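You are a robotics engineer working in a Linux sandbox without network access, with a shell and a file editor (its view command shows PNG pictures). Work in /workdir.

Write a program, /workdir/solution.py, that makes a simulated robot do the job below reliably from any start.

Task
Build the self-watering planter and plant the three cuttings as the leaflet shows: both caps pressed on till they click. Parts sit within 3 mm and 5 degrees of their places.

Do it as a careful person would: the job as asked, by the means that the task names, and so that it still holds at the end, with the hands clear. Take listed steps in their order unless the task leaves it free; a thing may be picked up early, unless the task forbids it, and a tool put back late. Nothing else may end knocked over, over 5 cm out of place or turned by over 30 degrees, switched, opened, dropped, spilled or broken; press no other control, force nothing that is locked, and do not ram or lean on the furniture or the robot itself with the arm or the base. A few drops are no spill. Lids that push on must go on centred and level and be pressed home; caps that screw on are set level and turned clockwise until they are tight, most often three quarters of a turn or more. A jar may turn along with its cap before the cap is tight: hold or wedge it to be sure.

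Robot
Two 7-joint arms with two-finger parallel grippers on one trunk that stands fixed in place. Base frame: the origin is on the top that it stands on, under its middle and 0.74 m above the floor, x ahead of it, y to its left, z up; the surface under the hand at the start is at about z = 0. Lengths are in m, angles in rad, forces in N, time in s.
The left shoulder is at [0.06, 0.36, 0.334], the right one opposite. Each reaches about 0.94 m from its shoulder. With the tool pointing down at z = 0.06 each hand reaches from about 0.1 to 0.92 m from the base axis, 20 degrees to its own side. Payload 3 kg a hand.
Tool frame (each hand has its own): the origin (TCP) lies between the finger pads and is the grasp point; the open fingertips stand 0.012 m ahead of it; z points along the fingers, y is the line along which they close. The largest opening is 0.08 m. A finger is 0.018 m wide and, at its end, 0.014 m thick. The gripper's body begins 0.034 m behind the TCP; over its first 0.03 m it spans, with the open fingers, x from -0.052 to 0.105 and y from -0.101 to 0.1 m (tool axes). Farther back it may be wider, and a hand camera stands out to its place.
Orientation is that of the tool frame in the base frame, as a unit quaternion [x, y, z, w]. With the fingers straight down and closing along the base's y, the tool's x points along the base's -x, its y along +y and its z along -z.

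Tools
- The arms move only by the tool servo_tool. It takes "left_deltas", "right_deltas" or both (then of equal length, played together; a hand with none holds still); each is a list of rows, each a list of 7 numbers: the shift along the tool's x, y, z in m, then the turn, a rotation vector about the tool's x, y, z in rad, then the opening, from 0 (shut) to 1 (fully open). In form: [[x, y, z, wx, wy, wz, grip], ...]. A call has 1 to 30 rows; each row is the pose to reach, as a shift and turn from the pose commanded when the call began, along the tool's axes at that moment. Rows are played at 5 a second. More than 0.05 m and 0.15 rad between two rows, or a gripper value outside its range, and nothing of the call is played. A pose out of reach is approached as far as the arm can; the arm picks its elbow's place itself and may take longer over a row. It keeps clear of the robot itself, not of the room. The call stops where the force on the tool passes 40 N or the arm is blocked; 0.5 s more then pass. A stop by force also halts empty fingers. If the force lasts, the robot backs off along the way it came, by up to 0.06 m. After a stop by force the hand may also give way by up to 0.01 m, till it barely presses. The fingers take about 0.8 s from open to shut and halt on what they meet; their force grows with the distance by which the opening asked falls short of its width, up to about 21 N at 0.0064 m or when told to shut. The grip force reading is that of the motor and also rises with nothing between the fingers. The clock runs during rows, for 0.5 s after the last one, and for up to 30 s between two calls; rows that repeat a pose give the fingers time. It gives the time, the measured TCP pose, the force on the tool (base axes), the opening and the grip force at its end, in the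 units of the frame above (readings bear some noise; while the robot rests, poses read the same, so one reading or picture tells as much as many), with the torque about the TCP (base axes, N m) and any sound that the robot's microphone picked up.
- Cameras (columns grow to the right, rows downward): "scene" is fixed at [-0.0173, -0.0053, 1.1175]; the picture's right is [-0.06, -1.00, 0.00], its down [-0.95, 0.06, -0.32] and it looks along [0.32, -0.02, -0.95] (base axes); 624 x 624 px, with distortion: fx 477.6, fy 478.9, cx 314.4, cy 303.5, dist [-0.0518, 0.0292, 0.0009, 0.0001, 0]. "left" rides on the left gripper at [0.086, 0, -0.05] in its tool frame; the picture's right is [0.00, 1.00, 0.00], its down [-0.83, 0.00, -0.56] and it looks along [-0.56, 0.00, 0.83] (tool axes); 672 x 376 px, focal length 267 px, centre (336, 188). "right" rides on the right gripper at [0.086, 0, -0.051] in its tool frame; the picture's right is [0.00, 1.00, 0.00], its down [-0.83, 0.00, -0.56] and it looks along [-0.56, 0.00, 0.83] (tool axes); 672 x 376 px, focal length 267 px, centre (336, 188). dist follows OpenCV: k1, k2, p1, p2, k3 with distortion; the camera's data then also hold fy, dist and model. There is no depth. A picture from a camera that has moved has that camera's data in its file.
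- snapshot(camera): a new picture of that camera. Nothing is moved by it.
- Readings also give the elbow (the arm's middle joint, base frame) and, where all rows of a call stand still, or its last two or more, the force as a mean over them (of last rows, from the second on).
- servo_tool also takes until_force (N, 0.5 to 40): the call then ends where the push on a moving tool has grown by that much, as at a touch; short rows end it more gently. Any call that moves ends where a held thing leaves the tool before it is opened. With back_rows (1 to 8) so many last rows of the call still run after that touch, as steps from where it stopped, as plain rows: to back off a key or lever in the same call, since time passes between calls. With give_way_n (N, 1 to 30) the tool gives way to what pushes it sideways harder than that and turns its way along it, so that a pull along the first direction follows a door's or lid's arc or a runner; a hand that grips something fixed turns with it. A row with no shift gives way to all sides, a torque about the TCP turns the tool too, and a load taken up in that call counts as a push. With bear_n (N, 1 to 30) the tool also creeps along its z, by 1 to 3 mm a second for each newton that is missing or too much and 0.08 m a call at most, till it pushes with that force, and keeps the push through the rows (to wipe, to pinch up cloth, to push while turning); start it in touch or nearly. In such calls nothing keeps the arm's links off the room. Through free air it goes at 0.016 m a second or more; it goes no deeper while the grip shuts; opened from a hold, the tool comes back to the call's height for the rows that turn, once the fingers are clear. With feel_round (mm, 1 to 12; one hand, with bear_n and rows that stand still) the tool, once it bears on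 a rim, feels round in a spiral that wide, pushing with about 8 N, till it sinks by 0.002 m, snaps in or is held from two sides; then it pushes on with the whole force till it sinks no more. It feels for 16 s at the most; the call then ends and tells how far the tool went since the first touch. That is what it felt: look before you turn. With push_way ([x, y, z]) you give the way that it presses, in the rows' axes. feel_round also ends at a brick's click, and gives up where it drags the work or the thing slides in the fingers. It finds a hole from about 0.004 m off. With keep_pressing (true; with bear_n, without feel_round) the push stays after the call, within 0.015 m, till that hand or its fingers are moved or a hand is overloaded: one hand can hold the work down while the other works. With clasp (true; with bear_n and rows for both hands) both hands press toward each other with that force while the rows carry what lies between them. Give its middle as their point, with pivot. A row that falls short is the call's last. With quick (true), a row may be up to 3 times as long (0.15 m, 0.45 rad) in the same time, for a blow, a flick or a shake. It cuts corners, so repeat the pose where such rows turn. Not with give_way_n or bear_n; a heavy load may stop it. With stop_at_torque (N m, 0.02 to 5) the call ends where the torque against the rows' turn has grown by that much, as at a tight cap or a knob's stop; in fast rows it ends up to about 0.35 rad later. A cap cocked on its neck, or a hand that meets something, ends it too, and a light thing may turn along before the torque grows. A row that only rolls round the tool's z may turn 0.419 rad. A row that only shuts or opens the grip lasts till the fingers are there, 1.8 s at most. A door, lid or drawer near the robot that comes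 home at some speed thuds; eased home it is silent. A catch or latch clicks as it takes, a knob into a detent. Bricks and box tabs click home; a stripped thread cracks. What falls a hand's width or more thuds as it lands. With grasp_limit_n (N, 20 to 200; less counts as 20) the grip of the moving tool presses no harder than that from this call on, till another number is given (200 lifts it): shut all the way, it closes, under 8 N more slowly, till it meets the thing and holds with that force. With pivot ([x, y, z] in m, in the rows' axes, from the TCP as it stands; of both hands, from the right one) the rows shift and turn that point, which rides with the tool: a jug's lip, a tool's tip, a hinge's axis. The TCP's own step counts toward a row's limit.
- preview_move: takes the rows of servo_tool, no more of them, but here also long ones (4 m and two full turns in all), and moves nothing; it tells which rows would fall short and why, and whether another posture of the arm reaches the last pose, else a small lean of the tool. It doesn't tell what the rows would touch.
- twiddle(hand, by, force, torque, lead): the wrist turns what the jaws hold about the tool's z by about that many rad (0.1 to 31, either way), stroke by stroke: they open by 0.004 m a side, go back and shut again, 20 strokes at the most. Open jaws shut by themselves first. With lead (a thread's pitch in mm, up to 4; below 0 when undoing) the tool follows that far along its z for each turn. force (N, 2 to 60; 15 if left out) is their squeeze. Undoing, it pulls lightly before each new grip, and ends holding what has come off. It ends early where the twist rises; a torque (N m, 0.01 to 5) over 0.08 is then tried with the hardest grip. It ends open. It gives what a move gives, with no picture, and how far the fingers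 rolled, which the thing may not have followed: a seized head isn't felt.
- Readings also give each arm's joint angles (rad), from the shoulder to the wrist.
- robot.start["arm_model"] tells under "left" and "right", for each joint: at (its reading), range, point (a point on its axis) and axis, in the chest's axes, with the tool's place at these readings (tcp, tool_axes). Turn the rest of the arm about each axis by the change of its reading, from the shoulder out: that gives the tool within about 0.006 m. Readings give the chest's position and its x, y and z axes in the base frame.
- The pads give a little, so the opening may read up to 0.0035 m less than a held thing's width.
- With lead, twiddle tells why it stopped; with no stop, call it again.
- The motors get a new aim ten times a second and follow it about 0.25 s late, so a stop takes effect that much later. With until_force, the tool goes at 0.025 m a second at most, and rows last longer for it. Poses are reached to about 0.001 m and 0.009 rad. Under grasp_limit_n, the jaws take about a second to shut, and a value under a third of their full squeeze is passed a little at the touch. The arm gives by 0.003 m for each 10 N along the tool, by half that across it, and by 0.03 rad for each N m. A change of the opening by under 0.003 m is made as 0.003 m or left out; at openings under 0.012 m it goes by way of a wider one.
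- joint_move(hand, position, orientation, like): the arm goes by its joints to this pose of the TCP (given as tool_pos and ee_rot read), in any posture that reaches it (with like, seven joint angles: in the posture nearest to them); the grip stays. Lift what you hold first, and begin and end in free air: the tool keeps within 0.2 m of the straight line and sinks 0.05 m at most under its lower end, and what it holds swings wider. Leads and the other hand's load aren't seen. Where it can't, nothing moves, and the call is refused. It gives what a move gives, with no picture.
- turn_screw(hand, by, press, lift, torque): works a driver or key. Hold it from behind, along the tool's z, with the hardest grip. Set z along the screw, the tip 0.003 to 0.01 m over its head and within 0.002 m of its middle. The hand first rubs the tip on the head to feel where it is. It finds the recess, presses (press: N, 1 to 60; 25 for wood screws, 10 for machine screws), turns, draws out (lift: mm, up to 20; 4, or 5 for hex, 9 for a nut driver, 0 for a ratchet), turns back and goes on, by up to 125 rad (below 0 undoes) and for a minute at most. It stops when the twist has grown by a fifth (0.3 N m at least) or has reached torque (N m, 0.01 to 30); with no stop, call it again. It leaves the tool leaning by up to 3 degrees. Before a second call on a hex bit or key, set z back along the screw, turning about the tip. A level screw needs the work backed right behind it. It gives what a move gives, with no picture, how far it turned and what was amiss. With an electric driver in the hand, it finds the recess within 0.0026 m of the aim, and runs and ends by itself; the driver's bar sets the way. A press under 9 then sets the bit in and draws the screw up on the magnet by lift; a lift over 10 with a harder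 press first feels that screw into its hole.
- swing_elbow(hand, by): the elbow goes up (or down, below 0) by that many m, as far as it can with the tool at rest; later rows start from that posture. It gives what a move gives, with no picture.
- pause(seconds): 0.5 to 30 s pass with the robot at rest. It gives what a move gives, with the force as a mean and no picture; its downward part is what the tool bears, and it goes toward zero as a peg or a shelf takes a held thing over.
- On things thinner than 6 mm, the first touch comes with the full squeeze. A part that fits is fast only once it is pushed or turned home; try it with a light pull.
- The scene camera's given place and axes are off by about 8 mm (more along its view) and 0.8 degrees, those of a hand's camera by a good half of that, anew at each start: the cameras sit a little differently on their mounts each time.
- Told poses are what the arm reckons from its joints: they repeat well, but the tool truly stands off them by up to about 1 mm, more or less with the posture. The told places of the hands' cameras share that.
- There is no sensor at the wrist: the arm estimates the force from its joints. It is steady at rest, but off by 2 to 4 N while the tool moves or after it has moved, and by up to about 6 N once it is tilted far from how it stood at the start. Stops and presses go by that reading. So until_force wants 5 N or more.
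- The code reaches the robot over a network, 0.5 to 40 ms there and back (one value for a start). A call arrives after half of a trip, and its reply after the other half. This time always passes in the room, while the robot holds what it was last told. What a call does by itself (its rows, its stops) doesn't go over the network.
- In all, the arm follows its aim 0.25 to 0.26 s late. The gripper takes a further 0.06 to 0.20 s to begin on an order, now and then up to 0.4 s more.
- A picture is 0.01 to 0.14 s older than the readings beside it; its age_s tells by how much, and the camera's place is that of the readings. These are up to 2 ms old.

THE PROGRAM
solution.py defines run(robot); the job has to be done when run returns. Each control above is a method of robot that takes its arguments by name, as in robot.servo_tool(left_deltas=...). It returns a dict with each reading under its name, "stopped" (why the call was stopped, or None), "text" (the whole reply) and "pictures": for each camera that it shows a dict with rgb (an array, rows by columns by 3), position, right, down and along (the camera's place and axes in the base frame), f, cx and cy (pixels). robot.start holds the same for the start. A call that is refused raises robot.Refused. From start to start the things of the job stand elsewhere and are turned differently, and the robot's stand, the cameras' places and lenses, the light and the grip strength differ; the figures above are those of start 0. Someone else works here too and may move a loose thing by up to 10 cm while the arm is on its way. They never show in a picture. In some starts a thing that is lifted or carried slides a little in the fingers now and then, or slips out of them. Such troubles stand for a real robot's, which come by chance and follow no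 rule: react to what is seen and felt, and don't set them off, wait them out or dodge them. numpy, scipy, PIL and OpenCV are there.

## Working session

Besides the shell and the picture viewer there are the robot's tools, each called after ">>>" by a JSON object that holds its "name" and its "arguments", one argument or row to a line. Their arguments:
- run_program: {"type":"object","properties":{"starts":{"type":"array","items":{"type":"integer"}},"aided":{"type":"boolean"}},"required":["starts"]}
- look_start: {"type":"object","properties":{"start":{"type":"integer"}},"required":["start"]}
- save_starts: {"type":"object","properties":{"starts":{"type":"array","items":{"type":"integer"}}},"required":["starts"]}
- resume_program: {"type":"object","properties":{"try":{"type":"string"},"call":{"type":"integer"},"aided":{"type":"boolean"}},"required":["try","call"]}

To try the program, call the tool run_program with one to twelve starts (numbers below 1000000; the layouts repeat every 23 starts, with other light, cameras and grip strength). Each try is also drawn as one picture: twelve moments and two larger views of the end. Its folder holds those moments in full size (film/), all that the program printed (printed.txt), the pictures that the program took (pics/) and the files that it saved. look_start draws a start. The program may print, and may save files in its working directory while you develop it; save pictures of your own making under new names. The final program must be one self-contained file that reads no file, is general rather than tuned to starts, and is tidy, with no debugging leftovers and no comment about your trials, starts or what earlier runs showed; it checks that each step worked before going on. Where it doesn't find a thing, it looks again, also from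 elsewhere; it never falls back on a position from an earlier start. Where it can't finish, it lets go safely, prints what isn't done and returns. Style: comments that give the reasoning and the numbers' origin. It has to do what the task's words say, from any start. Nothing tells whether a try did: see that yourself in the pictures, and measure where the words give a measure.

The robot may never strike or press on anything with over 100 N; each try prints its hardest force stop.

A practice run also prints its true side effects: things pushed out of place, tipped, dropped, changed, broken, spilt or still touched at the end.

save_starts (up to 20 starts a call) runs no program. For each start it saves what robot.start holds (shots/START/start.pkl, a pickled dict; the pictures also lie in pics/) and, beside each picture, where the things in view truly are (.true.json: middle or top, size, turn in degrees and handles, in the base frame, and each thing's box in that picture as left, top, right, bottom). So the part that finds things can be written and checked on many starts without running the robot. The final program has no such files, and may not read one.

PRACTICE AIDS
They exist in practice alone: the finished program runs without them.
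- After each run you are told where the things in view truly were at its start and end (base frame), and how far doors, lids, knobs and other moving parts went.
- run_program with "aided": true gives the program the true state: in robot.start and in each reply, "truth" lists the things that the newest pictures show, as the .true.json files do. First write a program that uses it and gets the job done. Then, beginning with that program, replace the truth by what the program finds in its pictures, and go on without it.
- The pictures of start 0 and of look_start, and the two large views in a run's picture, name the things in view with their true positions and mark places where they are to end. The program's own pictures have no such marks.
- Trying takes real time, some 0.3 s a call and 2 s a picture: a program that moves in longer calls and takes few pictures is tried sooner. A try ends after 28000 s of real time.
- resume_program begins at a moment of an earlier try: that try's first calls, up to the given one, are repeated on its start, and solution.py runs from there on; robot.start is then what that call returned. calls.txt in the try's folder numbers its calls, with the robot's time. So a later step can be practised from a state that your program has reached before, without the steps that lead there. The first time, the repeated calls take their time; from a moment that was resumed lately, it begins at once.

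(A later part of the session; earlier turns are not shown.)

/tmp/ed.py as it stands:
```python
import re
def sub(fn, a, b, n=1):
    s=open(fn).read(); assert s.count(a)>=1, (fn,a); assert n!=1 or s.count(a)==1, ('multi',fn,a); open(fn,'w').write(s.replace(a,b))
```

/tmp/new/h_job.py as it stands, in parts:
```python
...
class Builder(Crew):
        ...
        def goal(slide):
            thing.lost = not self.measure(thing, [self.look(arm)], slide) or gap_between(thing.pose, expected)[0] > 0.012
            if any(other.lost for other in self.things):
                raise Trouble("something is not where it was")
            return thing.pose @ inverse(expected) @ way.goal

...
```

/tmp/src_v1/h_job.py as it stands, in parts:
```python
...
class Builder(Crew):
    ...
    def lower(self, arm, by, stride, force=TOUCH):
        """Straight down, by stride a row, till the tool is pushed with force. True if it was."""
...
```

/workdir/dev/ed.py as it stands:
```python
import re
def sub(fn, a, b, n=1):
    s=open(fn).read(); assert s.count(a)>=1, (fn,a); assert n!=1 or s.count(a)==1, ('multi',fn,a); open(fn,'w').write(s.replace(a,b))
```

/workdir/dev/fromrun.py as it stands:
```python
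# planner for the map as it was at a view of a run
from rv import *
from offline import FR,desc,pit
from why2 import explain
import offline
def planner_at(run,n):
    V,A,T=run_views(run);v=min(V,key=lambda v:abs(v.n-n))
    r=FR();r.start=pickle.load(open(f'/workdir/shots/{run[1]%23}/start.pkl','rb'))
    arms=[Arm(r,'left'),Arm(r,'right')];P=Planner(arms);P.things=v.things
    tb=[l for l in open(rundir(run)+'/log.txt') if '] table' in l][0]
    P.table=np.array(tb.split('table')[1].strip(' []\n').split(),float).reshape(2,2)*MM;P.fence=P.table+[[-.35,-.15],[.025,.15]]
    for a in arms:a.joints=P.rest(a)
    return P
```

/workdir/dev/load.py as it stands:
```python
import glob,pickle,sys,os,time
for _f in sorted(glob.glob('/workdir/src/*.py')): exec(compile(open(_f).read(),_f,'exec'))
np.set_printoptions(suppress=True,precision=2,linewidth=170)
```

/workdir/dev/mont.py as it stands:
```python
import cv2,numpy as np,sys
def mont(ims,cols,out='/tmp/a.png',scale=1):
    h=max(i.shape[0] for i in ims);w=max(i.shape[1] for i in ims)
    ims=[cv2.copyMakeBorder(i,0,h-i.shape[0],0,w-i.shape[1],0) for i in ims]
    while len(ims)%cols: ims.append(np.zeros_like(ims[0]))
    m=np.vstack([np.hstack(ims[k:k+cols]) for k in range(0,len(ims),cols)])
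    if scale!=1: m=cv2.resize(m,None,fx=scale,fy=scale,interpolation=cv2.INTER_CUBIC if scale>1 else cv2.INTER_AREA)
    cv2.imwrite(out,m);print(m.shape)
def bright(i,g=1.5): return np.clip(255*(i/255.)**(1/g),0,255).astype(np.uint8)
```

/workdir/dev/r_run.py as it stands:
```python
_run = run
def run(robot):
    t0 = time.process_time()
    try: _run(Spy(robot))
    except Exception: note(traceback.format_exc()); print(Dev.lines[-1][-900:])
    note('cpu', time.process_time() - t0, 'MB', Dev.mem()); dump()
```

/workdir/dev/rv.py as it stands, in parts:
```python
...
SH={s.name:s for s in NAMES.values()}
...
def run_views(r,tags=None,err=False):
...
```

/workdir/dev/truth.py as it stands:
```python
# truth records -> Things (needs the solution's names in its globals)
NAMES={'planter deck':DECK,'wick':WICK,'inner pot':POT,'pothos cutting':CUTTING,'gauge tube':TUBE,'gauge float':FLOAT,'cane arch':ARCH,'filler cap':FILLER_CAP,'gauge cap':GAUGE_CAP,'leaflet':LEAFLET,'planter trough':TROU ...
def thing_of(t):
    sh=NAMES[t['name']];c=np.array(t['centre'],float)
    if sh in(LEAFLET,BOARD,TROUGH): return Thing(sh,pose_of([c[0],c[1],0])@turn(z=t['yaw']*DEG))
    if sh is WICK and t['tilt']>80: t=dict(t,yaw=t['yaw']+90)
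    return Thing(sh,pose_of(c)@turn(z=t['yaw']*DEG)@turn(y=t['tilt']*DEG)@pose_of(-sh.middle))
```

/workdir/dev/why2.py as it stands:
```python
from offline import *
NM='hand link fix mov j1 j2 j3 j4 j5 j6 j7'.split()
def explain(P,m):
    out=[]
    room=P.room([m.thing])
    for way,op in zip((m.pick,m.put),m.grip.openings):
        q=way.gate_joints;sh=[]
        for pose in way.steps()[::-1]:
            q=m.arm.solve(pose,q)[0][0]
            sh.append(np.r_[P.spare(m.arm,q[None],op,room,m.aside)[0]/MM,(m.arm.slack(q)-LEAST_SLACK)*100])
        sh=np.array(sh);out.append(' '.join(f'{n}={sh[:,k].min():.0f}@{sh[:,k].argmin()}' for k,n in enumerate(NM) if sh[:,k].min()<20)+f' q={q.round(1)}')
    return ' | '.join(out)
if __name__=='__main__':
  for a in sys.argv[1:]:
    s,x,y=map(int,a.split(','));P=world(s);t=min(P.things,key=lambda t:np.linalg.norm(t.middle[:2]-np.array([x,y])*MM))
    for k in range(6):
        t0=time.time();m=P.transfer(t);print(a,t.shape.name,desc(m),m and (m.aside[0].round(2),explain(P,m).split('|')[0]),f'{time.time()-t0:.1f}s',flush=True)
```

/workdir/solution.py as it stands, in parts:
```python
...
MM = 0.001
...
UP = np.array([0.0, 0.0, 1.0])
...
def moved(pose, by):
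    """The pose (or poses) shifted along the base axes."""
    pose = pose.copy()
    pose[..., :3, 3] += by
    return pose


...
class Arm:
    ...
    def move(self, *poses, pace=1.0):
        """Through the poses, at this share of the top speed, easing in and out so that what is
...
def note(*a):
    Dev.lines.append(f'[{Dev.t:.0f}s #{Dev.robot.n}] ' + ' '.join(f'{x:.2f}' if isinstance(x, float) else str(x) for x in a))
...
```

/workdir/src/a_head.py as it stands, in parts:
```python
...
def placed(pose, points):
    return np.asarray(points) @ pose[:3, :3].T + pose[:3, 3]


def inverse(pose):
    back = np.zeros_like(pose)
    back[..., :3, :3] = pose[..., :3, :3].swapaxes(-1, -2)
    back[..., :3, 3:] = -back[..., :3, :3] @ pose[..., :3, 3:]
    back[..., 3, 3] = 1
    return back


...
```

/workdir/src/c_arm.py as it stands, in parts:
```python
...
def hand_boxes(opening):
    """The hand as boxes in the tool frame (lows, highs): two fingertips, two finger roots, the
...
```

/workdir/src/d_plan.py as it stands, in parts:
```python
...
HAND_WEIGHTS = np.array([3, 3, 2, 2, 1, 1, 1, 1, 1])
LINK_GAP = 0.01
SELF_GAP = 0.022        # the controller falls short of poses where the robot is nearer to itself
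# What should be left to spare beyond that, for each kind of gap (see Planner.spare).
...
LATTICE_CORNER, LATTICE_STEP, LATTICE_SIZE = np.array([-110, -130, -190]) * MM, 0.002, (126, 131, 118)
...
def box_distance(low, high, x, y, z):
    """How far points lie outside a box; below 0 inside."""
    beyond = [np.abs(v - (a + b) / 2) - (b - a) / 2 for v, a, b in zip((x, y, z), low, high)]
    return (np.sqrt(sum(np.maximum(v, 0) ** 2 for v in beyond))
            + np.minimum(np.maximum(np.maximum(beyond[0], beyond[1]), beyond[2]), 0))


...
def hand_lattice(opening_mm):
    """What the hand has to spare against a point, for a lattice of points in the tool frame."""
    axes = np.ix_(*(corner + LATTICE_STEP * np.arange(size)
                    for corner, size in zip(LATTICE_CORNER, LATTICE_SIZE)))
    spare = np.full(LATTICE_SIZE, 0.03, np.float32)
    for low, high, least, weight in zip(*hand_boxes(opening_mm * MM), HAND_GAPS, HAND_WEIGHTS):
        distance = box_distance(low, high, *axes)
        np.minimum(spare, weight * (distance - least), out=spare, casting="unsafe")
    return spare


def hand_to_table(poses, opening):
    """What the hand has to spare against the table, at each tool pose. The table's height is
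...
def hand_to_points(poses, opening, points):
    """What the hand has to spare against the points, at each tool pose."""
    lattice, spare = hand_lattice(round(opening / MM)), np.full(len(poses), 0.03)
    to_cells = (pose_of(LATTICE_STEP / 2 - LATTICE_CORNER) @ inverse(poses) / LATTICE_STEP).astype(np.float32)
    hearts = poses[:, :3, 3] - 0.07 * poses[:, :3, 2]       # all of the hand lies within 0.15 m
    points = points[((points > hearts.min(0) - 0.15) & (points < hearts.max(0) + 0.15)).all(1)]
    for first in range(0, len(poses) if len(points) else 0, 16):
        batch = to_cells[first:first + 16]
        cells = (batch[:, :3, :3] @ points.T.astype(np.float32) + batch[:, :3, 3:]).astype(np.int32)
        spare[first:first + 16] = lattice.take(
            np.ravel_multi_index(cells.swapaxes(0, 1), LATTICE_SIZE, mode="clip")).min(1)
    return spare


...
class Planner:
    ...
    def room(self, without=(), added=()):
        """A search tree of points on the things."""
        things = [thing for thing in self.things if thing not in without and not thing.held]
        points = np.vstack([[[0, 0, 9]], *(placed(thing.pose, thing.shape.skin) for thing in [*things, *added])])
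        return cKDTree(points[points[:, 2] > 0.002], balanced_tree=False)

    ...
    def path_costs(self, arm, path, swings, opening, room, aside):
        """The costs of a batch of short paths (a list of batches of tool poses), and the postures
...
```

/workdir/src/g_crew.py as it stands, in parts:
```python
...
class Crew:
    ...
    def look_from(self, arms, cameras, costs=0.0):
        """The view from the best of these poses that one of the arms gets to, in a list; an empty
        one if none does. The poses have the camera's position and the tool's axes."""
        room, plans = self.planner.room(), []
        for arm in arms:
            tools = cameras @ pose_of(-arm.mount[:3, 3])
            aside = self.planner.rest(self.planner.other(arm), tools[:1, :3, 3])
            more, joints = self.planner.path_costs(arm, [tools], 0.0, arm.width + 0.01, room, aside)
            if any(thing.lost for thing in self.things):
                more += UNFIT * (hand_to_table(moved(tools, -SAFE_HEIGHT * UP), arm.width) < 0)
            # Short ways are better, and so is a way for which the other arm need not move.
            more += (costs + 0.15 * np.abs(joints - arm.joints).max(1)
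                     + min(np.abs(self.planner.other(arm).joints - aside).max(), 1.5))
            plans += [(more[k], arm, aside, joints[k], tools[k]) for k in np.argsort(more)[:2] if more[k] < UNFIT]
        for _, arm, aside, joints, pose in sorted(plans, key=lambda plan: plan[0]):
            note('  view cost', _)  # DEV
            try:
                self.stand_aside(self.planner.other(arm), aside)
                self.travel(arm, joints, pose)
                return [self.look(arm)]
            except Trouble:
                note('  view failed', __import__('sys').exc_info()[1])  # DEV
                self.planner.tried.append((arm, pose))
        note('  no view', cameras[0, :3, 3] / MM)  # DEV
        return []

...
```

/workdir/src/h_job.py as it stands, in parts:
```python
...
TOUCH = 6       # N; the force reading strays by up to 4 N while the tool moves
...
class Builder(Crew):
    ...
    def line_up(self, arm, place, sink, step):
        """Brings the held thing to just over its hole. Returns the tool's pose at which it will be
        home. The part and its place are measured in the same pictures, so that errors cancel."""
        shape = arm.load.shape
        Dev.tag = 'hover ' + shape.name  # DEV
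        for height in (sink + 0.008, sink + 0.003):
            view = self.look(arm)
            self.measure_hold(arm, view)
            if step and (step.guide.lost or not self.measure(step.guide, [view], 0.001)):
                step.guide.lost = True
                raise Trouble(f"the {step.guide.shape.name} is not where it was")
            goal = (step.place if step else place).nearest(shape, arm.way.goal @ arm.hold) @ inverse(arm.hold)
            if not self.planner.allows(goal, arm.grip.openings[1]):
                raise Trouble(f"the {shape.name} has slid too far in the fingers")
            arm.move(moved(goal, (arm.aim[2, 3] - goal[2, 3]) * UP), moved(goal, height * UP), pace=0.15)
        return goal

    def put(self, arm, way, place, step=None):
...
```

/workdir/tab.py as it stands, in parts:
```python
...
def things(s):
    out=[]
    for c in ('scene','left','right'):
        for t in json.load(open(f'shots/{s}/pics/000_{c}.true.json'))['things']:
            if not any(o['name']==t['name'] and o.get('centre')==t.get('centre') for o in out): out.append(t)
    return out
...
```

```bash
cd /workdir && sed -n '/^class RouteSearch/,$p' src/d_plan.py; cat dev/a_dev.py 2>/dev/null | head -5; ls dev | head -80
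```

```text
class RouteSearch:
    """Looks for a way through free air for an arm, from where it is to the goal posture."""

    def __init__(self, planner, arm, goal):
        self.planner, self.arm, self.goal, self.random = planner, arm, goal, planner.random
        self.room, self.aside = planner.room(), planner.other(arm).joints
        self.carried = np.array([[0, side * (arm.width / 2 + 0.007), 0.008] for side in (-1, 1)])    # the fingertips
        if arm.load:
            self.carried = np.vstack([self.carried, placed(arm.hold, arm.load.shape.sparse_skin)])
        self.end_spares, self.ends = self.spares(np.array([arm.joints, goal]))

    def spares(self, joints):
        """What each kind of gap has to spare in each posture, and where the TCP is. The robot knows
        itself far better than the room: there a quarter of the spare will do."""
        poses = self.arm.forward(joints)[0]
        points = self.carried @ poses[:, :3, :3].swapaxes(1, 2) + poses[:, None, :3, 3]
        return np.c_[self.planner.spare(self.arm, joints, self.arm.width, self.room, self.aside) * [1, 1, 4, 4],
                     self.planner.load_gaps(points, self.room) - 0.004], poses[:, :3, 3]

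    def is_free(self, a, b):
        """Whether the straight line of the joints between two postures is free. Near the way's ends
        it may have as little to spare as they have; further on, it needs 20 mm."""
        found, points = self.spares(np.linspace(a, b, int(np.abs(b - a).max() / 0.04) + 2))
        wanted = self.end_spares - 0.002 + (cdist(points, self.ends) - 0.04).clip(0)[..., None] * 0.15
        return (found >= wanted.min(1).clip(max=0.02)).all()

    def branch(self, joints, daring):
        """A posture in free sight of this one, or None. Its tool is drawn toward the height and the
        reach where the arm is at ease, and changed at random."""
        pose = self.arm.forward(joints)[0][0]
        outward = (pose[:3, 3] - self.arm.base) * [1, 1, 0]
        easing = unit(outward) * np.clip(np.linalg.norm(outward), 0.36, 0.6) - outward
        stray = self.random.normal(size=7) * daring
        rise = self.random.uniform(0.02, 0.2) * np.sign(0.5 - pose[2, 3])
        shift = rise * UP + self.random.uniform() * easing + 0.06 * stray[:3]
        found, reached = self.arm.solve(moved(pose @ turn(*0.2 * stray[3:6]), shift),
                                        joints + np.eye(7)[2] * 0.2 * stray[6], rounds=15)
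        usable = reached[0] and (self.arm.slack(found) > LEAST_SLACK / 2).all()
        return found[0] if usable and self.is_free(joints, found[0]) else None

    def first_path(self):
        """A tree of free lines grows from each end till the two see each other."""
        trees = [[[self.arm.joints]], [[self.goal]]]
        for attempt in range(600):
            grown, facing = trees[attempt % 2], trees[1 - attempt % 2]
            path = grown[self.random.integers(len(grown))]
            if attempt:
                path = [*path, self.branch(path[-1], min(attempt / 30, 1))]
                if path[-1] is None:
                    continue
                grown.append(path)
            for rest in [facing[0], *facing[1:][-3:]]:
                if self.is_free(path[-1], rest[-1]):
                    return (path + rest[::-1])[::1 - 2 * (attempt % 2)]
        return None

    def burden(self, path):
        """The tool's way along the path, counted the more the higher it is."""
        points = self.arm.forward(np.vstack([np.linspace(a, b, 8) for a, b in zip(path, path[1:])]))[0][:, :3, 3]
        return np.linalg.norm(np.diff(points, axis=0), axis=1) @ (0.1 + points[1:, 2])

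    def best(self):
        """The postures to go through, or None. A load is carried by as short and low a way as may
        be, for what falls from high up bounces far: the path's corners are cut at random."""
        path = self.first_path()
        for _ in range(60 if path and self.arm.load else 0):
            if len(path) < 3:
                break
            k = self.random.integers(1, len(path) - 1)
            before, corner, after = path[k - 1:k + 2]
            shortcut = before + self.random.uniform() * (after - before) + 0.1 * self.random.normal(size=7)
            for cut in ([before, after], [before, corner + self.random.uniform() * (shortcut - corner), after]):
                if (self.burden(cut) < self.burden([before, corner, after]) - 0.001
                        and (len(cut) < 3 or (self.arm.slack(cut[1]) > LEAST_SLACK / 2).all())
                        and all(map(self.is_free, cut, cut[1:]))):
                    path[k - 1:k + 2] = cut
                    break
        return path and path[1:]


class GripSearch:
    """Looks for the best way to take a thing by one of its grips from one place to another.

    Among the things the window for a hand may be only a few degrees wide. So candidates are drawn
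    at random, and the best are improved by small changes. A candidate is a row of numbers from 0
    to 1: four for the hold (see Grip.holds), and for each of the two places how the thing is
    turned there and how far the elbow swings out.
    """

    CHANGES = np.array([0.03, 0.015, 0.2, 0.2, 0.03, 0.1, 0.03, 0.1])   # how much each number changes
    BOUNDED = [2, 3, 5, 7]      # the others are angles, which wrap round

    def __init__(self, planner, thing, grip, ends, around):
        self.planner, self.thing, self.grip, self.ends, self.around = planner, thing, grip, ends, around
        self.middles = [placed(end.pose, thing.shape.middle) for end in ends]
        # The hand alone rules out most candidates, whichever arm it is on. Those that the table
        # only just forbids are mended. Some chance in the choice keeps the candidates varied.
        random = planner.random
        draws = random.uniform(size=(20000, 8))
        draws[:, 5::2] = 0.5 + (draws[:, 5::2] - 0.5) * (random.uniform(size=(len(draws), 1)) < 0.4)
        draws = draws[np.argsort(self.hand_costs(draws) + random.exponential(3, len(draws)))[:1000]]
        costs = self.table_costs(draws)
        for _ in range(3):
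            draws, costs = self.improved(draws, costs, self.table_costs, 4, 0.7)
        costs = self.hand_costs(draws, thorough=True)
        self.draws = draws[np.argsort(costs + random.exponential(1, len(draws)))[:240]]

    def improved(self, draws, costs, cost_of, tries, size):
        """Each candidate, or the best of so many random changes of it if that is better."""
        random, shape = self.planner.random, (len(draws), tries, len(self.CHANGES))
        changes = size * self.CHANGES * random.normal(size=shape) * (random.uniform(size=shape) < 0.6)
        changed = draws[:, None] + changes
        changed[..., self.BOUNDED] = changed[..., self.BOUNDED].clip(0, 1)
        found = cost_of(changed.reshape(-1, shape[2])).reshape(-1, tries)
        best = changed[np.arange(len(draws)), found.argmin(1)]
        return np.where((found.min(1) < costs)[:, None], best, draws), np.minimum(costs, found.min(1))

    def bred(self, cost_of, enough):
        """The best candidate after some generations, and its cost."""
        draws, costs = self.draws, cost_of(self.draws)
        for generation in range(12):
            keep = np.argsort(costs)[:max(12 - generation, 4)]
            draws, costs = draws[keep], costs[keep]
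            hopeless = costs[0] > UNFIT and costs[0] % UNFIT > 100 / (1 + generation)
            if (generation > 1 and costs[0] < enough) or (generation > 3 and hopeless):
                break
            draws, costs = self.improved(draws, costs, cost_of, 12, 0.85 ** generation)
        return draws[[costs.argmin()]], costs.min()

    def table_costs(self, draws):
        spares = [hand_to_table(poses, opening) for poses, opening in zip(self.goals(draws)[1], self.grip.openings)]
        return strain(np.min(spares, 0) / LIKED_SPARE[0])

    def hand_costs(self, draws, thorough=False):
        holds, goals, costs = self.goals(draws)
        for poses, opening in zip(goals, self.grip.openings):
            spares = [hand_to_table(poses, opening)]
            if thorough:
                spares += [hand_to_points(poses, opening, self.around.data), self.own_spare(holds),
                           hand_to_balls(poses, opening, self.planner.guarded) - SELF_GAP]
            costs += strain(np.min(spares, 0) / LIKED_SPARE[0], unfit=0)
        return costs

    def reach(self, arm):
        """How far the places are from where this arm works best."""
        return sum(abs(np.linalg.norm(middle - arm.base) - 0.47) for middle in self.middles)

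    def own_spare(self, holds):
        """What the hand has to spare against the thing itself, whose pose it knows best."""
        return 2 * hand_to_points(inverse(holds), self.grip.openings[0], self.thing.shape.skin)

    def goals(self, draws):
        """The holds, the tool's poses at the places, and what the holds cost."""
        holds, costs = self.grip.holds(*draws[:, :4].T)
        goals = [end.turned(self.thing.shape, draws[:, 4 + 2 * k]) @ inverse(holds)
                 for k, end in enumerate(self.ends)]
        # Upright fingers grip most surely, and a camera that hangs low judges distances badly.
        return holds, goals, costs + sum(0.35 * np.arccos(np.clip(-poses[:, 2, 2], -1, 1)) ** 2
                                         - 0.8 * poses[:, 2, 0].clip(max=0) for poses in goals)

    def judge(self, arm, aside, draws):
        holds, goals, costs = self.goals(draws)
        costs += strain(self.own_spare(holds) / LIKED_SPARE[0])
        ways = [Way(poses, end.lift) for poses, end in zip(goals, self.ends)]
        for k, (way, opening) in enumerate(zip(ways, self.grip.openings)):
            swings = 2.4 * (draws[:, 5 + 2 * k] - 0.5)
            beyond = [moved(way.goal, self.ends[k].shift)] if isinstance(self.ends[k], Push) else []
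            more, way.gate_joints = self.planner.path_costs(
                arm, beyond + way.steps(), swings, opening, self.around, aside)
            # The empty hand passes the thing itself on its way in or out.
            passing = [inverse(way.goal @ holds) @ moved(way.goal, rise * UP) for rise in (0.012, 0.024, 0.04)]
            spare = hand_to_points(np.vstack(passing), opening, self.thing.shape.skin).reshape(3, -1).min(0)
            costs = costs + more + strain(spare / 0.002)
            costs += self.planner.load_costs(self.thing.shape, way.gate @ holds, self.around)
            if self.ends[k].spot:
                costs += self.planner.load_costs(self.thing.shape, way.goal @ holds, self.around, True)
        return holds, ways, costs

    def best(self, arm, enough):
        """The cheapest Transfer by this arm, or None."""
        if max(np.linalg.norm(middle - arm.base) for middle in self.middles) > 0.95:
            return None
        aside = self.planner.rest(self.planner.other(arm), self.middles)
        draws, cost = self.bred(lambda rows: self.judge(arm, aside, rows)[2], enough)
        if cost >= UNFIT:
            return None
        holds, ways, _ = self.judge(arm, aside, draws)
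        ways = [Way(way.goal[0], way.lift, way.gate_joints[0]) for way in ways]
        return Transfer(self.thing, self.grip, holds[0], arm, aside, ways[0], ways[-1], self.ends[-1], cost)
around.sh
base.py
cal8.pkl
cal8b.pkl
closeup.py
colstat.py
crops.py
drops.sh
e1.py
e2.py
e3.py
e4.py
e5.py
ed.py
fit_leaf.py
fromrun.py
hooks.py
kin.py
layouts.py
leafvol.py
lg
load.py
m1.py
m2.py
m3.py
m4.py
m5.py
m6.py
mon.sh
mont.py
mouthlib.py
mouthset.py
offjob.py
offline.py
old_g_crew.txt
old_h_job.txt
oldviews.py
r_drop.py
r_fault.py
r_map.py
r_probe.py
r_probe2.py
r_rock.py
r_run.py
r_survey.py
resid.py
resid2.py
resid3.py
rv.py
shorts.py
show.py
slides.py
study.py
t1.py
t2.py
t_cal.py
t_cal2.py
t_cal3.py
t_drop.py
t_find.py
t_find0.py
t_fing.py
t_ghost.py
t_guide.py
t_mouth.py
t_mouth0.py
t_mouth2.py
t_survey.py
trace.py
truth.py
vis0.py
why.py
why2.py
```

```bash
cd /workdir && export OMP_NUM_THREADS=1 && cat dev/hooks.py | head -90; cat > /tmp/t2.py <<'E'
import sys; sys.path.insert(0,'/workdir/dev')
from fromrun import *
d=pickle.load(open('/workdir/runs/035_start219/dev.pkl','rb'));print(d.keys())
V,A,T=run_views((35,219))
P=planner_at((35,219),190)
for v in V:
    if 175<v.n<215:
        print(v.n,v.e['side'],(v.tool[:3,3]*1000).round(),v.tool[:3,2].round(2),v.tool[:3,0].round(2),'spare',hand_to_points(v.tool[None],.08,P.room().data).round(3),hand_to_table(v.tool[None],.08).round(3))
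print(v.e.keys())
E
./py /tmp/t2.py
```

```text
# ---- dev hooks
import pickle, time, traceback
np.set_printoptions(suppress=True, precision=1, linewidth=170)
class Dev:
    truth = []; views = []; lines = []; robot = None; tag = ''; last = None; t = 0
def note(*a):
    Dev.lines.append(f'[{Dev.t:.0f}s #{Dev.robot.n}] ' + ' '.join(f'{x:.2f}' if isinstance(x, float) else str(x) for x in a))
def absorb(reply):
    for t in reply.get('truth') or []:
        if t['name'] in NAMES:
            n = thing_of(t); n.rec = t
            Dev.truth = [o for o in Dev.truth if not (o.shape is n.shape and np.linalg.norm(o.middle - n.middle) < .012)] + [n]
class Spy:
    def __init__(s, r): s.r = r; s.start = r.start; s.Refused = r.Refused; s.n = 0; Dev.robot = s; absorb(r.start)
    def __getattr__(s, name):
        def call(**k):
            s.n += 1
            if s.n > Dev.most_calls: raise RuntimeError('dev cap on calls')
            try: o = getattr(s.r, name)(**k)
            except s.r.Refused as e:
                note('REFUSED', name, str(e)[:160]); raise
            Dev.t = o.get('time_s', Dev.t)
            if name == 'snapshot': Dev.last = o; absorb(o)
            if o.get('stopped') and 'until_force' not in k: note('STOP', name, o['stopped'][:140])
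            if name != 'preview_move' and 'out of reach' in o['text']: note('SHORT', o['text'][o['text'].index('out of reach') - 60:][:200].replace('\n', ' '))
            if 'heard' in o['text']: note('SOUND', name, o['text'][o['text'].index('heard'):][:80].replace('\n', ' '))
            Dev.calls.append((s.n, name, {a: b for a, b in k.items() if 'deltas' not in a}, [o.get(x + y) for x in ('left', 'right') for y in ('_joint angles', '_force', '_tool_pos')]))
            return o
        return call
_view_init = View.__init__
def _spy_view(self, arm, picture, balls, held=None):
    _view_init(self, arm, picture, balls, held)
    self.n = Dev.robot.n; self.truth = Dev.last.get('truth')
    Dev.views.append(dict(n=self.n, side=arm.side, pic={k: v for k, v in picture.items() if k != 'rgb'}, pose=arm.pose.copy(), width=arm.width, balls=balls.astype(np.float32), truth=self.truth, tag=Dev.tag,
                          held=held and held.shape.name, hold=arm.hold.copy(), mount=arm.mount.copy(), err=arm.camera_error.copy(), gains=arm.gains.copy(), things=[(t.shape.name, t.pose.copy(), t.fitted, t.held) for t in getattr(Dev, 'things', lambda: [])() if not t.lost]))
View.__init__ = _spy_view
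def dump():
    pickle.dump(dict(calls=Dev.calls, views=Dev.views, noways=Dev.noways, truth=[t.rec for t in Dev.truth]), open('dev.pkl', 'wb'))
    open('log.txt', 'w').write('\n'.join(Dev.lines) + '\n')
def _near(thing):
    c = [thing_of(t) for t in (Dev.last.get('truth') or []) if NAMES.get(t['name']) is thing.shape]; r = [t for t in (Dev.last.get('truth') or []) if NAMES.get(t['name']) is thing.shape]
    if not c: return None, None
    k = int(np.argmin([np.linalg.norm(t.middle - thing.middle) for t in c])); return c[k], r[k]
def _err(thing):
    t, r = _near(thing)
    return None if t is None else f"{(thing.middle - t.middle) / MM} tilt {tilt_of(thing.pose) / DEG:.1f}/{r['tilt']}" + (f" yaw {yaw_of(thing.pose) / DEG:.1f}/{r['yaw']}" if thing.shape.turns else '')
def _rec(thing):
    t, r = _near(thing)
    return r and (r['centre'], r['foot_top_z'], r['tilt'], r['yaw'])
Dev.err = _err; Dev.rec = _rec
Dev.pit = lambda w: f"p{np.degrees(np.arctan2(np.hypot(*w.goal[:2, 2]) * np.sign(w.goal[2, 0]), -w.goal[2, 2])):.0f}y{np.degrees(np.arctan2(-w.goal[0, 1], w.goal[1, 1])):.0f}"
Dev.top = lambda: ' '.join('%.2f/%.2f@%d,%d,%d/%d' % l for l in sorted(find.log, reverse=True)[:2])
def _noway(c, arm, joints):
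    note('NOWAY', arm.side, arm.joints, joints); Dev.noways.append(dict(side=arm.side, goal=joints, joints=[a.joints for a in c.arms], width=arm.width, fence=c.planner.fence, hold=arm.hold, things=[(t.shape.name, t.pose.copy(), t.held) for t in c.things]))
Dev.noway = _noway; Dev.noways = []
import resource
Dev.mem = lambda: resource.getrusage(resource.RUSAGE_SELF).ru_maxrss // 1024
Dev.most_calls = 1700; Dev.most_troubles = 7; Dev.troubles = 0
def _trouble():
    Dev.troubles += 1
    if Dev.troubles > Dev.most_troubles: raise RuntimeError('dev cap on troubles')
Dev.trouble = _trouble
Dev.calls = []
dict_keys(['calls', 'views', 'noways', 'truth'])
178 left [183.  65.  65.] [-0.24  0.09 -0.97] [-0.91  0.33  0.26] spare [0.03] [0.27]
183 left [233. 111.  62.] [-0.11 -0.18 -0.98] [-0.51 -0.83  0.21] spare [0.03] [0.26]
190 left [213.  79.  58.] [ 0.24  0.3  -0.92] [0.56 0.74 0.38] spare [-0.] [0.23]
193 left [258. 131.  66.] [-0.07  0.18 -0.98] [-0.4   0.9   0.19] spare [0.02] [0.27]
198 left [189.  88. 107.] [ 0.11 -0.22 -0.97] [-0.45  0.86 -0.25] spare [0.03] [0.37]
206 right [197.  68. 110.] [ 0.23  0.17 -0.96] [-0.79 -0.55 -0.28] spare [0.03] [0.36]
214 right [186. 170. 101.] [-0.19 -0.18 -0.96] [ 0.7   0.66 -0.26] spare [0.03] [0.34]
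dict_keys(['n', 'side', 'pic', 'pose', 'width', 'balls', 'truth', 'tag', 'held', 'hold', 'mount', 'err', 'gains', 'things'])
```

```bash
cd /workdir && export OMP_NUM_THREADS=1 && cat > /tmp/t3.py <<'E'
import sys; sys.path.insert(0,'/workdir/dev')
from rv import *
rows=[]
for D in sorted(glob.glob('/workdir/runs/03[45]_start*')):
    d=pickle.load(open(D+'/dev.pkl','rb'))
    for e in d['views']:
        if not e['tag'].split()[0] in('inspect','check','near','sweep'): continue
        pts=[placed(p,SH[n].skin) for n,p,f,h in e['things'] if not h]
        if not pts: continue
        loc=placed(inverse(e['pose']),np.vstack(pts))
        g=[box_distance(lo,hi,*loc.T).min() for lo,hi in zip(*hand_boxes(e['width']))]
        rows.append((min(g[:4])*1000,min(g[4:])*1000,D[-3:],e['n'],e['tag'],e['width']))
a=np.array([r[:2] for r in rows]);print(len(a),np.percentile(a,[1,2,5,10,25,50],axis=0).T)
for r in sorted(rows)[:14]: print('%.1f %.1f'%r[:2],r[2:])
E
./py /tmp/t3.py
```

```text
579 [[ 5.68  8.65 16.28 20.78 29.22 43.21]
 [14.11 14.89 19.67 26.37 42.15 70.24]]
0.9 22.6 ('219', 190, 'inspect gauge cap', 0.08)
3.3 45.5 ('208', 254, 'inspect gauge cap', 0.0801)
4.8 19.9 ('208', 109, 'inspect cutting', 0.0801)
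5.0 48.0 ('212', 125, 'inspect cutting', 0.0801)
5.3 33.3 ('220', 86, 'inspect cutting', 0.08)
5.4 31.7 ('212', 142, 'inspect cutting', 0.0801)
5.8 5.3 ('220', 178, 'inspect gauge cap', 0.08)
5.9 51.9 ('208', 173, 'inspect gauge cap', 0.0801)
7.3 45.7 ('208', 83, 'inspect cutting', 0.0801)
7.4 13.7 ('212', 148, 'inspect wick', 0.0801)
7.7 53.2 ('208', 177, 'inspect gauge cap', 0.0801)
8.0 24.9 ('214', 90, 'inspect cutting', 0.0801)
9.1 37.8 ('219', 193, 'inspect gauge cap', 0.08)
9.8 32.1 ('209', 136, 'inspect cutting', 0.08)
```

```bash
cd /workdir && cat > /tmp/e2.py <<'E'
import sys; sys.path.insert(0,'/workdir/dev')
from ed import sub
sub('/workdir/src/g_crew.py','''            more, joints = self.planner.path_costs(arm, [tools], 0.0, arm.width + 0.01, room, aside)
''','''            more, joints = self.planner.path_costs(arm, [tools], 0.0, arm.width, room, aside)
            # The arm swings in less exactly than it comes down to a grip, so the hand keeps well off all things.
            more -= 150 * (hand_to_points(tools, arm.width, room.data) - AMPLE_SPARE)
''')
sub('/workdir/src/d_plan.py','''LINK_GAP = 0.01
''','''AMPLE_SPARE = 0.03      # what the hand has to spare is counted up to this
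LINK_GAP = 0.01
''')
sub('/workdir/src/d_plan.py','np.full(LATTICE_SIZE, 0.03, np.float32)','np.full(LATTICE_SIZE, AMPLE_SPARE, np.float32)')
sub('/workdir/src/d_plan.py','np.full(len(poses), 0.03)','np.full(len(poses), AMPLE_SPARE)')
sub('/workdir/src/h_job.py','''            arm.move(moved(goal, (arm.aim[2, 3] - goal[2, 3]) * UP), moved(goal, height * UP), pace=0.15)
        return goal
''','''            over = arm.aim[2, 3] - goal[2, 3]
            arm.move(moved(goal, over * UP), pace=0.15)
            if arm.lower(over - height, 0.004, TOUCH + 2):
                note('  early touch', (arm.pose - goal)[:3, 3] / MM, arm.force)  # DEV
                break
        return goal
''')
E
./py /tmp/e2.py && sed -i 's/more -= 150 \* (hand_to_points(tools, arm.width, room.data) - AMPLE_SPARE)/more += 150 * (AMPLE_SPARE - hand_to_points(tools, arm.width, room.data))/' src/g_crew.py && ./build dev/r_run.py && grep -n "AMPLE" solution.py
```

```text
2614 solution.py
650:AMPLE_SPARE = 0.03      # what the hand has to spare is counted up to this
697:    spare = np.full(LATTICE_SIZE, AMPLE_SPARE, np.float32)
715:    lattice, spare = hand_lattice(round(opening / MM)), np.full(len(poses), AMPLE_SPARE)
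1898:            more += 150 * (AMPLE_SPARE - hand_to_points(tools, arm.width, room.data))
```

>>> {"name": "run_program", "arguments": {
  "starts": [223,224,225,226,227,228,229,239]
}}

```text
start 223: the program ran to its end; ended at 1298 s after 833 calls; force stops 0; side effects: none; picture: runs/037_start223/film.png
truly, at the start (base frame, m): planter deck middle [0.417, 0.424, 0.018], turned -178.0 degrees; wick middle [0.134, 0.103, 0.018], turned 107.0 degrees; inner pot middle [0.423, 0.244, 0.02], turned 128.0 degrees; pothos cutting middle [0.507, -0.367, 0.06], turned -110.0 degrees; wick middle [0.388, -0.403, 0.018], turned 123.0 degrees; inner pot middle [0.503, -0.112, 0.02], turned 158.0 degrees; pothos cutting middle [0.566, -0.237, 0.06], turned 99.0 degrees; wick middle [0.168, 0.078, 0.018], turned -36.0 degrees; inner pot middle [0.49, 0.06, 0.02], turned 135.0 degrees; pothos cutting middle [0.338, -0.461, 0.06], turned 163.0 degrees; gauge tube middle [0.151, -0.231, 0.048], turned -94.0 degrees; gauge float middle [0.225, -0.275, 0.058], turned -90.0 degrees; cane arch middle [0.406, -0.169, 0.092], turned -90.0 degrees; cane arch middle [0.405, -0.294, 0.092], turned -90.0 degrees; filler cap middle [0.203, 0.406, 0.01], turned 5.0 degrees; gauge cap middle [0.152, 0.239, 0.015], turned 122.0 degrees
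truly, at the end (base frame, m): planter deck middle [0.295, 0.101, 0.071], turned -90.0 degrees; inner pot middle [0.288, 0.216, 0.06], turned 45.0 degrees; pothos cutting middle [0.288, 0.125, 0.104], turned -90.0 degrees; inner pot middle [0.288, 0.036, 0.06], turned -62.0 degrees; pothos cutting middle [0.288, 0.214, 0.104], turned -90.0 degrees; inner pot middle [0.288, 0.126, 0.06], turned -146.0 degrees; pothos cutting middle [0.287, 0.035, 0.104], turned -89.0 degrees; gauge tube middle [0.267, -0.039, 0.056], turned -62.0 degrees; gauge float middle [0.267, -0.04, 0.065], turned -116.0 degrees; cane arch middle [0.342, 0.205, 0.152], turned -90.0 degrees; cane arch middle [0.34, 0.065, 0.153], turned -90.0 degrees; filler cap middle [0.323, -0.039, 0.078], turned 179.0 degrees; gauge cap middle [0.267, -0.039, 0.114], turned -65.0 degrees
The planter is built and planted.

start 224: the program ran to its end; ended at 1340 s after 876 calls; force stops 1, the hardest at 43 N; side effects: none; picture: runs/037_start224/film.png
truly, at the start (base frame, m): planter deck middle [0.478, 0.175, 0.018], turned 4.0 degrees; wick middle [0.495, -0.199, 0.018], turned -27.0 degrees; inner pot middle [0.138, 0.0, 0.02], turned -128.0 degrees; pothos cutting middle [0.537, -0.5, 0.06], turned 146.0 degrees; wick middle [0.528, -0.172, 0.018], turned 89.0 degrees; inner pot middle [0.42, -0.162, 0.02], turned -7.0 degrees; pothos cutting middle [0.327, -0.635, 0.06], turned 171.0 degrees; inner pot middle [0.11, -0.16, 0.02], turned -131.0 degrees; pothos cutting middle [0.485, -0.327, 0.06], turned 29.0 degrees; gauge tube middle [0.106, -0.488, 0.048], turned 141.0 degrees; gauge float middle [0.235, -0.49, 0.058], turned -90.0 degrees; cane arch middle [0.415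, -0.382, 0.092], turned -90.0 degrees; cane arch middle [0.415, -0.507, 0.092], turned -90.0 degrees; filler cap middle [0.409, 0.291, 0.01], turned 36.0 degrees; gauge cap middle [0.136, 0.168, 0.015], turned 60.0 degrees; leaflet middle [0.661, -0.176, 0.133], turned -89.0 degrees
truly, at the end (base frame, m): planter deck middle [0.295, -0.101, 0.071], turned -90.0 degrees; inner pot middle [0.288, 0.014, 0.06], turned -52.0 degrees; pothos cutting middle [0.286, -0.078, 0.104], turned -90.0 degrees; inner pot middle [0.287, -0.077, 0.06], turned -80.0 degrees; pothos cutting middle [0.286, -0.168, 0.104], turned -90.0 degrees; wick middle [0.287, -0.166, 0.026], turned 178.0 degrees; inner pot middle [0.287, -0.167, 0.06], turned 129.0 degrees; pothos cutting middle [0.287, 0.012, 0.104], turned -89.0 degrees; gauge tube middle [0.267, -0.241, 0.056], turned -8.0 degrees; gauge float middle [0.268, -0.242, 0.065], turned 58.0 degrees; cane arch middle [0.341, 0.004, 0.152], turned 90.0 degrees; cane arch middle [0.341, -0.136, 0.152], turned -90.0 degrees; filler cap middle [0.323, -0.241, 0.077], turned -89.0 degrees; gauge cap middle [0.267, -0.241, 0.114], turned -86.0 degrees
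The planter is built and planted.

start 225: the program ran to its end; ended at 1563 s after 1000 calls; force stops 0; side effects: none; picture: runs/037_start225/film.png
truly, at the start (base frame, m): planter deck middle [0.493, 0.285, 0.018], turned 177.0 degrees; wick middle [0.534, -0.333, 0.018], turned 56.0 degrees; inner pot middle [0.404, 0.132, 0.02], turned 87.0 degrees; pothos cutting middle [0.114, -0.144, 0.06], turned -138.0 degrees; inner pot middle [0.455, 0.029, 0.02], turned 50.0 degrees; pothos cutting middle [0.321, -0.346, 0.065], turned -5.0 degrees; wick middle [0.19, -0.259, 0.018], turned 75.0 degrees; inner pot middle [0.443, -0.088, 0.02], turned 55.0 degrees; pothos cutting middle [0.534, -0.405, 0.06], turned 139.0 degrees; gauge tube middle [0.33, -0.52, 0.048], turned -32.0 degrees; gauge float middle [0.235, -0.39, 0.058], turned -90.0 degrees; cane arch middle [0.415, -0.282, 0.092], turned -90.0 degrees; cane arch middle [0.415, -0.407, 0.092], turned -90.0 degrees; gauge cap middle [0.337, 0.401, 0.015], turned -161.0 degrees; leaflet middle [0.653, -0.071, 0.133], turned -87.0 degrees; parts board middle [0.33, -0.345, 0.015], turned -90.0 degrees
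truly, at the end (base frame, m): planter deck middle [0.295, 0.0, 0.071], turned -90.0 degrees; inner pot middle [0.286, 0.114, 0.06], turned 66.0 degrees; pothos cutting middle [0.286, 0.114, 0.104], turned -90.0 degrees; wick middle [0.287, -0.065, 0.026], turned -7.0 degrees; inner pot middle [0.286, 0.024, 0.06], turned -57.0 degrees; pothos cutting middle [0.287, 0.023, 0.104], turned -89.0 degrees; inner pot middle [0.286, -0.066, 0.06], turned 9.0 degrees; pothos cutting middle [0.286, -0.067, 0.104], turned -89.0 degrees; gauge tube middle [0.268, -0.14, 0.056], turned 76.0 degrees; gauge float middle [0.268, -0.139, 0.065], turned 74.0 degrees; cane arch middle [0.341, 0.105, 0.152], turned -90.0 degrees; cane arch middle [0.341, -0.035, 0.152], turned 90.0 degrees; filler cap middle [0.323, -0.14, 0.077], turned -53.0 degrees; gauge cap middle [0.268, -0.14, 0.114], turned -136.0 degrees
Trouble: the gauge cap does not go into its place.
The planter is built and planted.

start 226: the program ran to its end; ended at 1344 s after 871 calls; force stops 0; side effects: none; picture: runs/037_start226/film.png
truly, at the start (base frame, m): planter deck middle [0.523, 0.326, 0.018], turned -179.0 degrees; wick middle [0.385, -0.504, 0.018], turned 26.0 degrees; inner pot middle [0.169, 0.073, 0.02], turned -121.0 degrees; pothos cutting middle [0.467, -0.055, 0.06], turned -6.0 degrees; wick middle [0.186, -0.468, 0.018], turned 157.0 degrees; inner pot middle [0.429, -0.134, 0.02], turned 47.0 degrees; pothos cutting middle [0.499, -0.354, 0.06], turned -105.0 degrees; wick middle [0.189, -0.009, 0.018], turned -52.0 degrees; inner pot middle [0.441, 0.123, 0.02], turned -118.0 degrees; pothos cutting middle [0.16, -0.224, 0.06], turned -31.0 degrees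; gauge tube middle [0.116, -0.486, 0.048], turned 122.0 degrees; gauge float middle [0.24, -0.382, 0.058], turned -91.0 degrees; cane arch middle [0.422, -0.276, 0.092], turned -91.0 degrees; cane arch middle [0.42, -0.401, 0.092], turned -91.0 degrees; filler cap middle [0.068, 0.142, 0.01], turned -124.0 degrees; gauge cap middle [0.265, 0.42, 0.015], turned 165.0 degrees
truly, at the end (base frame, m): planter deck middle [0.295, 0.0, 0.071], turned -90.0 degrees; inner pot middle [0.285, 0.116, 0.06], turned -108.0 degrees; pothos cutting middle [0.285, 0.113, 0.104], turned -89.0 degrees; inner pot middle [0.288, -0.064, 0.06], turned 137.0 degrees; pothos cutting middle [0.286, -0.067, 0.104], turned -88.0 degrees; inner pot middle [0.287, 0.026, 0.06], turned 19.0 degrees; pothos cutting middle [0.287, 0.023, 0.104], turned -89.0 degrees; gauge tube middle [0.268, -0.14, 0.056], turned -44.0 degrees; cane arch middle [0.341, 0.106, 0.152], turned -90.0 degrees; cane arch middle [0.342, -0.035, 0.152], turned -90.0 degrees; filler cap middle [0.324, -0.14, 0.077], turned -92.0 degrees; gauge cap middle [0.268, -0.14, 0.114], turned -30.0 degrees
The planter is built and planted.

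start 227: the program ran to its end; ended at 1177 s after 767 calls; force stops 0; side effects: none; picture: runs/037_start227/film.png
truly, at the start (base frame, m): planter deck middle [0.343, 0.468, 0.018], turned 2.0 degrees; wick middle [0.127, 0.135, 0.018], turned 107.0 degrees; inner pot middle [0.416, 0.275, 0.02], turned 0.0 degrees; pothos cutting middle [0.499, 0.094, 0.06], turned 101.0 degrees; wick middle [0.161, -0.021, 0.018], turned -29.0 degrees; inner pot middle [0.132, 0.206, 0.02], turned 81.0 degrees; pothos cutting middle [0.526, -0.135, 0.06], turned 114.0 degrees; wick middle [0.145, 0.055, 0.018], turned 56.0 degrees; inner pot middle [0.413, 0.118, 0.02], turned 57.0 degrees; pothos cutting middle [0.3, -0.341, 0.06], turned 29.0 degrees; gauge tube middle [0.056, -0.159, 0.048], turned 121.0 degrees; gauge float middle [0.235, -0.19, 0.058], turned -90.0 degrees; cane arch middle [0.415, -0.083, 0.092], turned -90.0 degrees; cane arch middle [0.415, -0.208, 0.092], turned -90.0 degrees; filler cap middle [0.328, 0.582, 0.01], turned 28.0 degrees; gauge cap middle [0.21, 0.59, 0.015], turned -133.0 degrees
truly, at the end (base frame, m): planter deck middle [0.294, 0.199, 0.071], turned -90.0 degrees; wick middle [0.287, 0.314, 0.026], turned 171.0 degrees; inner pot middle [0.287, 0.314, 0.06], turned 4.0 degrees; pothos cutting middle [0.286, 0.312, 0.104], turned -91.0 degrees; inner pot middle [0.286, 0.223, 0.06], turned 91.0 degrees; pothos cutting middle [0.286, 0.222, 0.104], turned -90.0 degrees; inner pot middle [0.287, 0.134, 0.06], turned -20.0 degrees; pothos cutting middle [0.286, 0.132, 0.104], turned -90.0 degrees; gauge tube middle [0.267, 0.059, 0.056], turned -33.0 degrees; gauge float middle [0.266, 0.058, 0.065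], turned 73.0 degrees; cane arch middle [0.34, 0.304, 0.152], turned 90.0 degrees; cane arch middle [0.34, 0.164, 0.152], turned -90.0 degrees; filler cap middle [0.322, 0.059, 0.077], turned 156.0 degrees; gauge cap middle [0.267, 0.059, 0.114], turned -105.0 degrees
The planter is built and planted.

start 228: the program ran to its end; ended at 1268 s after 820 calls; force stops 1, the hardest at 43 N; side effects: none; picture: runs/037_start228/film.png
truly, at the start (base frame, m): planter deck middle [0.398, 0.198, 0.018], turned 2.0 degrees; wick middle [0.507, -0.342, 0.018], turned 92.0 degrees; inner pot middle [0.486, 0.045, 0.02], turned 18.0 degrees; pothos cutting middle [0.126, -0.068, 0.06], turned 63.0 degrees; wick middle [0.122, -0.162, 0.018], turned 164.0 degrees; inner pot middle [0.436, -0.063, 0.02], turned -171.0 degrees; pothos cutting middle [0.393, -0.234, 0.06], turned -88.0 degrees; wick middle [0.154, -0.605, 0.018], turned -163.0 degrees; inner pot middle [0.467, -0.235, 0.02], turned -91.0 degrees; pothos cutting middle [0.213, -0.552, 0.06], turned 99.0 degrees; gauge tube middle [0.092, -0.21, 0.048], turned -108.0 degrees; gauge float middle [0.249, -0.487, 0.058], turned -87.0 degrees; cane arch middle [0.423, -0.37, 0.092], turned -87.0 degrees; cane arch middle [0.43, -0.495, 0.092], turned -87.0 degrees; filler cap middle [0.113, 0.196, 0.01], turned 134.0 degrees; gauge cap middle [0.28, 0.391, 0.015], turned 112.0 degrees
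truly, at the end (base frame, m): planter deck middle [0.295, -0.101, 0.071], turned -90.0 degrees; inner pot middle [0.287, -0.076, 0.06], turned -39.0 degrees; pothos cutting middle [0.286, 0.012, 0.104], turned -90.0 degrees; inner pot middle [0.287, 0.014, 0.06], turned 50.0 degrees; pothos cutting middle [0.286, -0.077, 0.104], turned -89.0 degrees; inner pot middle [0.288, -0.166, 0.06], turned -39.0 degrees; pothos cutting middle [0.286, -0.168, 0.104], turned -90.0 degrees; gauge tube middle [0.268, -0.241, 0.056], turned -8.0 degrees; gauge float middle [0.269, -0.241, 0.065], turned -35.0 degrees; cane arch middle [0.341, 0.004, 0.152], turned -90.0 degrees; cane arch middle [0.341, -0.136, 0.152], turned 90.0 degrees; filler cap middle [0.323, -0.241, 0.077], turned 161.0 degrees; gauge cap middle [0.268, -0.241, 0.115], turned -27.0 degrees
The planter is built and planted.

start 229: the program ran to its end; ended at 1546 s after 979 calls; force stops 0; side effects: none; picture: runs/037_start229/film.png
truly, at the start (base frame, m): planter deck middle [0.368, 0.509, 0.018], turned -1.0 degrees; wick middle [0.412, 0.086, 0.018], turned -64.0 degrees; inner pot middle [0.46, 0.357, 0.02], turned 175.0 degrees; pothos cutting middle [0.594, -0.086, 0.06], turned -25.0 degrees; wick middle [0.331, -0.011, 0.006], turned 10.0 degrees; inner pot middle [0.447, 0.269, 0.02], turned -39.0 degrees; pothos cutting middle [0.198, -0.271, 0.06], turned -78.0 degrees; wick middle [0.33, -0.07, 0.023], turned 140.0 degrees; inner pot middle [0.464, 0.173, 0.02], turned 59.0 degrees; pothos cutting middle [0.147, -0.007, 0.06], turned 125.0 degrees; gauge tube middle [0.069, -0.111, 0.048], turned -108.0 degrees; gauge float middle [0.237, -0.21, 0.058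], turned -90.0 degrees; cane arch middle [0.417, -0.103, 0.092], turned -90.0 degrees; cane arch middle [0.417, -0.228, 0.092], turned -90.0 degrees; filler cap middle [0.376, 0.682, 0.01], turned 25.0 degrees; gauge cap middle [0.318, 0.724, 0.015], turned 105.0 degrees
truly, at the end (base frame, m): planter deck middle [0.295, 0.2, 0.071], turned -90.0 degrees; inner pot middle [0.287, 0.135, 0.06], turned 130.0 degrees; pothos cutting middle [0.286, 0.224, 0.104], turned -90.0 degrees; inner pot middle [0.288, 0.315, 0.06], turned -18.0 degrees; pothos cutting middle [0.286, 0.135, 0.104], turned -90.0 degrees; inner pot middle [0.287, 0.225, 0.06], turned 139.0 degrees; pothos cutting middle [0.286, 0.314, 0.104], turned -90.0 degrees; gauge tube middle [0.267, 0.061, 0.056], turned 130.0 degrees; gauge float middle [0.267, 0.061, 0.065], turned -86.0 degrees; cane arch middle [0.342, 0.306, 0.152], turned 90.0 degrees; cane arch middle [0.341, 0.165, 0.152], turned -90.0 degrees; filler cap middle [0.323, 0.06, 0.078], turned -122.0 degrees; gauge cap middle [0.267, 0.061, 0.114], turned -83.0 degrees
Trouble: no grip is to be had on the wick.
Trouble: something is not where it was.
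The planter is built and planted.

start 239: the program ran to its end; ended at 2412 s after 1420 calls; force stops 1, the hardest at 43 N; side effects: none; picture: runs/037_start239/film.png
truly, at the start (base frame, m): planter deck middle [0.267, 0.208, 0.018], turned 5.0 degrees; wick middle [0.074, -0.091, 0.018], turned -134.0 degrees; inner pot middle [0.429, 0.045, 0.02], turned 109.0 degrees; pothos cutting middle [0.449, -0.445, 0.06], turned 91.0 degrees; wick middle [0.455, -0.544, 0.018], turned 55.0 degrees; inner pot middle [0.434, -0.054, 0.02], turned -18.0 degrees; pothos cutting middle [0.004, -0.564, 0.06], turned 76.0 degrees; wick middle [0.101, -0.242, 0.018], turned 147.0 degrees; inner pot middle [0.38, -0.207, 0.02], turned 85.0 degrees; pothos cutting middle [0.323, -0.624, 0.06], turned -57.0 degrees; cane arch middle [0.365, -0.382, 0.092], turned -90.0 degrees; cane arch middle [0.365, -0.507, 0.092], turned -90.0 degrees; filler cap middle [0.201, 0.336, 0.01], turned 166.0 degrees; gauge cap middle [0.282, 0.336, 0.015], turned 128.0 degrees; leaflet middle [0.599, -0.188, 0.133], turned -89.0 degrees; parts board middle [0.28, -0.445, 0.015], turned -90.0 degrees
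truly, at the end (base frame, m): planter deck middle [0.245, -0.1, 0.071], turned -90.0 degrees; inner pot middle [0.236, 0.016, 0.06], turned -19.0 degrees; pothos cutting middle [0.236, -0.076, 0.104], turned -89.0 degrees; inner pot middle [0.236, -0.164, 0.06], turned 61.0 degrees; pothos cutting middle [0.236, 0.014, 0.104], turned -90.0 degrees; inner pot middle [0.236, -0.074, 0.06], turned 34.0 degrees; pothos cutting middle [0.236, -0.166, 0.104], turned -90.0 degrees; gauge tube middle [0.217, -0.24, 0.056], turned 25.0 degrees; cane arch middle [0.291, -0.134, 0.152], turned -90.0 degrees; cane arch middle [0.29, 0.005, 0.152], turned 90.0 degrees; filler cap middle [0.273, -0.24, 0.077], turned -142.0 degrees; gauge cap middle [0.217, -0.241, 0.114], turned 25.0 degrees
Trouble: a part slipped out of the right hand.
Trouble: the gauge tube does not go into its place.
Trouble: a part slipped out of the right hand.
Trouble: a part slipped out of the left hand.
Trouble: no grip is to be had on the cane arch.
The planter is built and planted.
```

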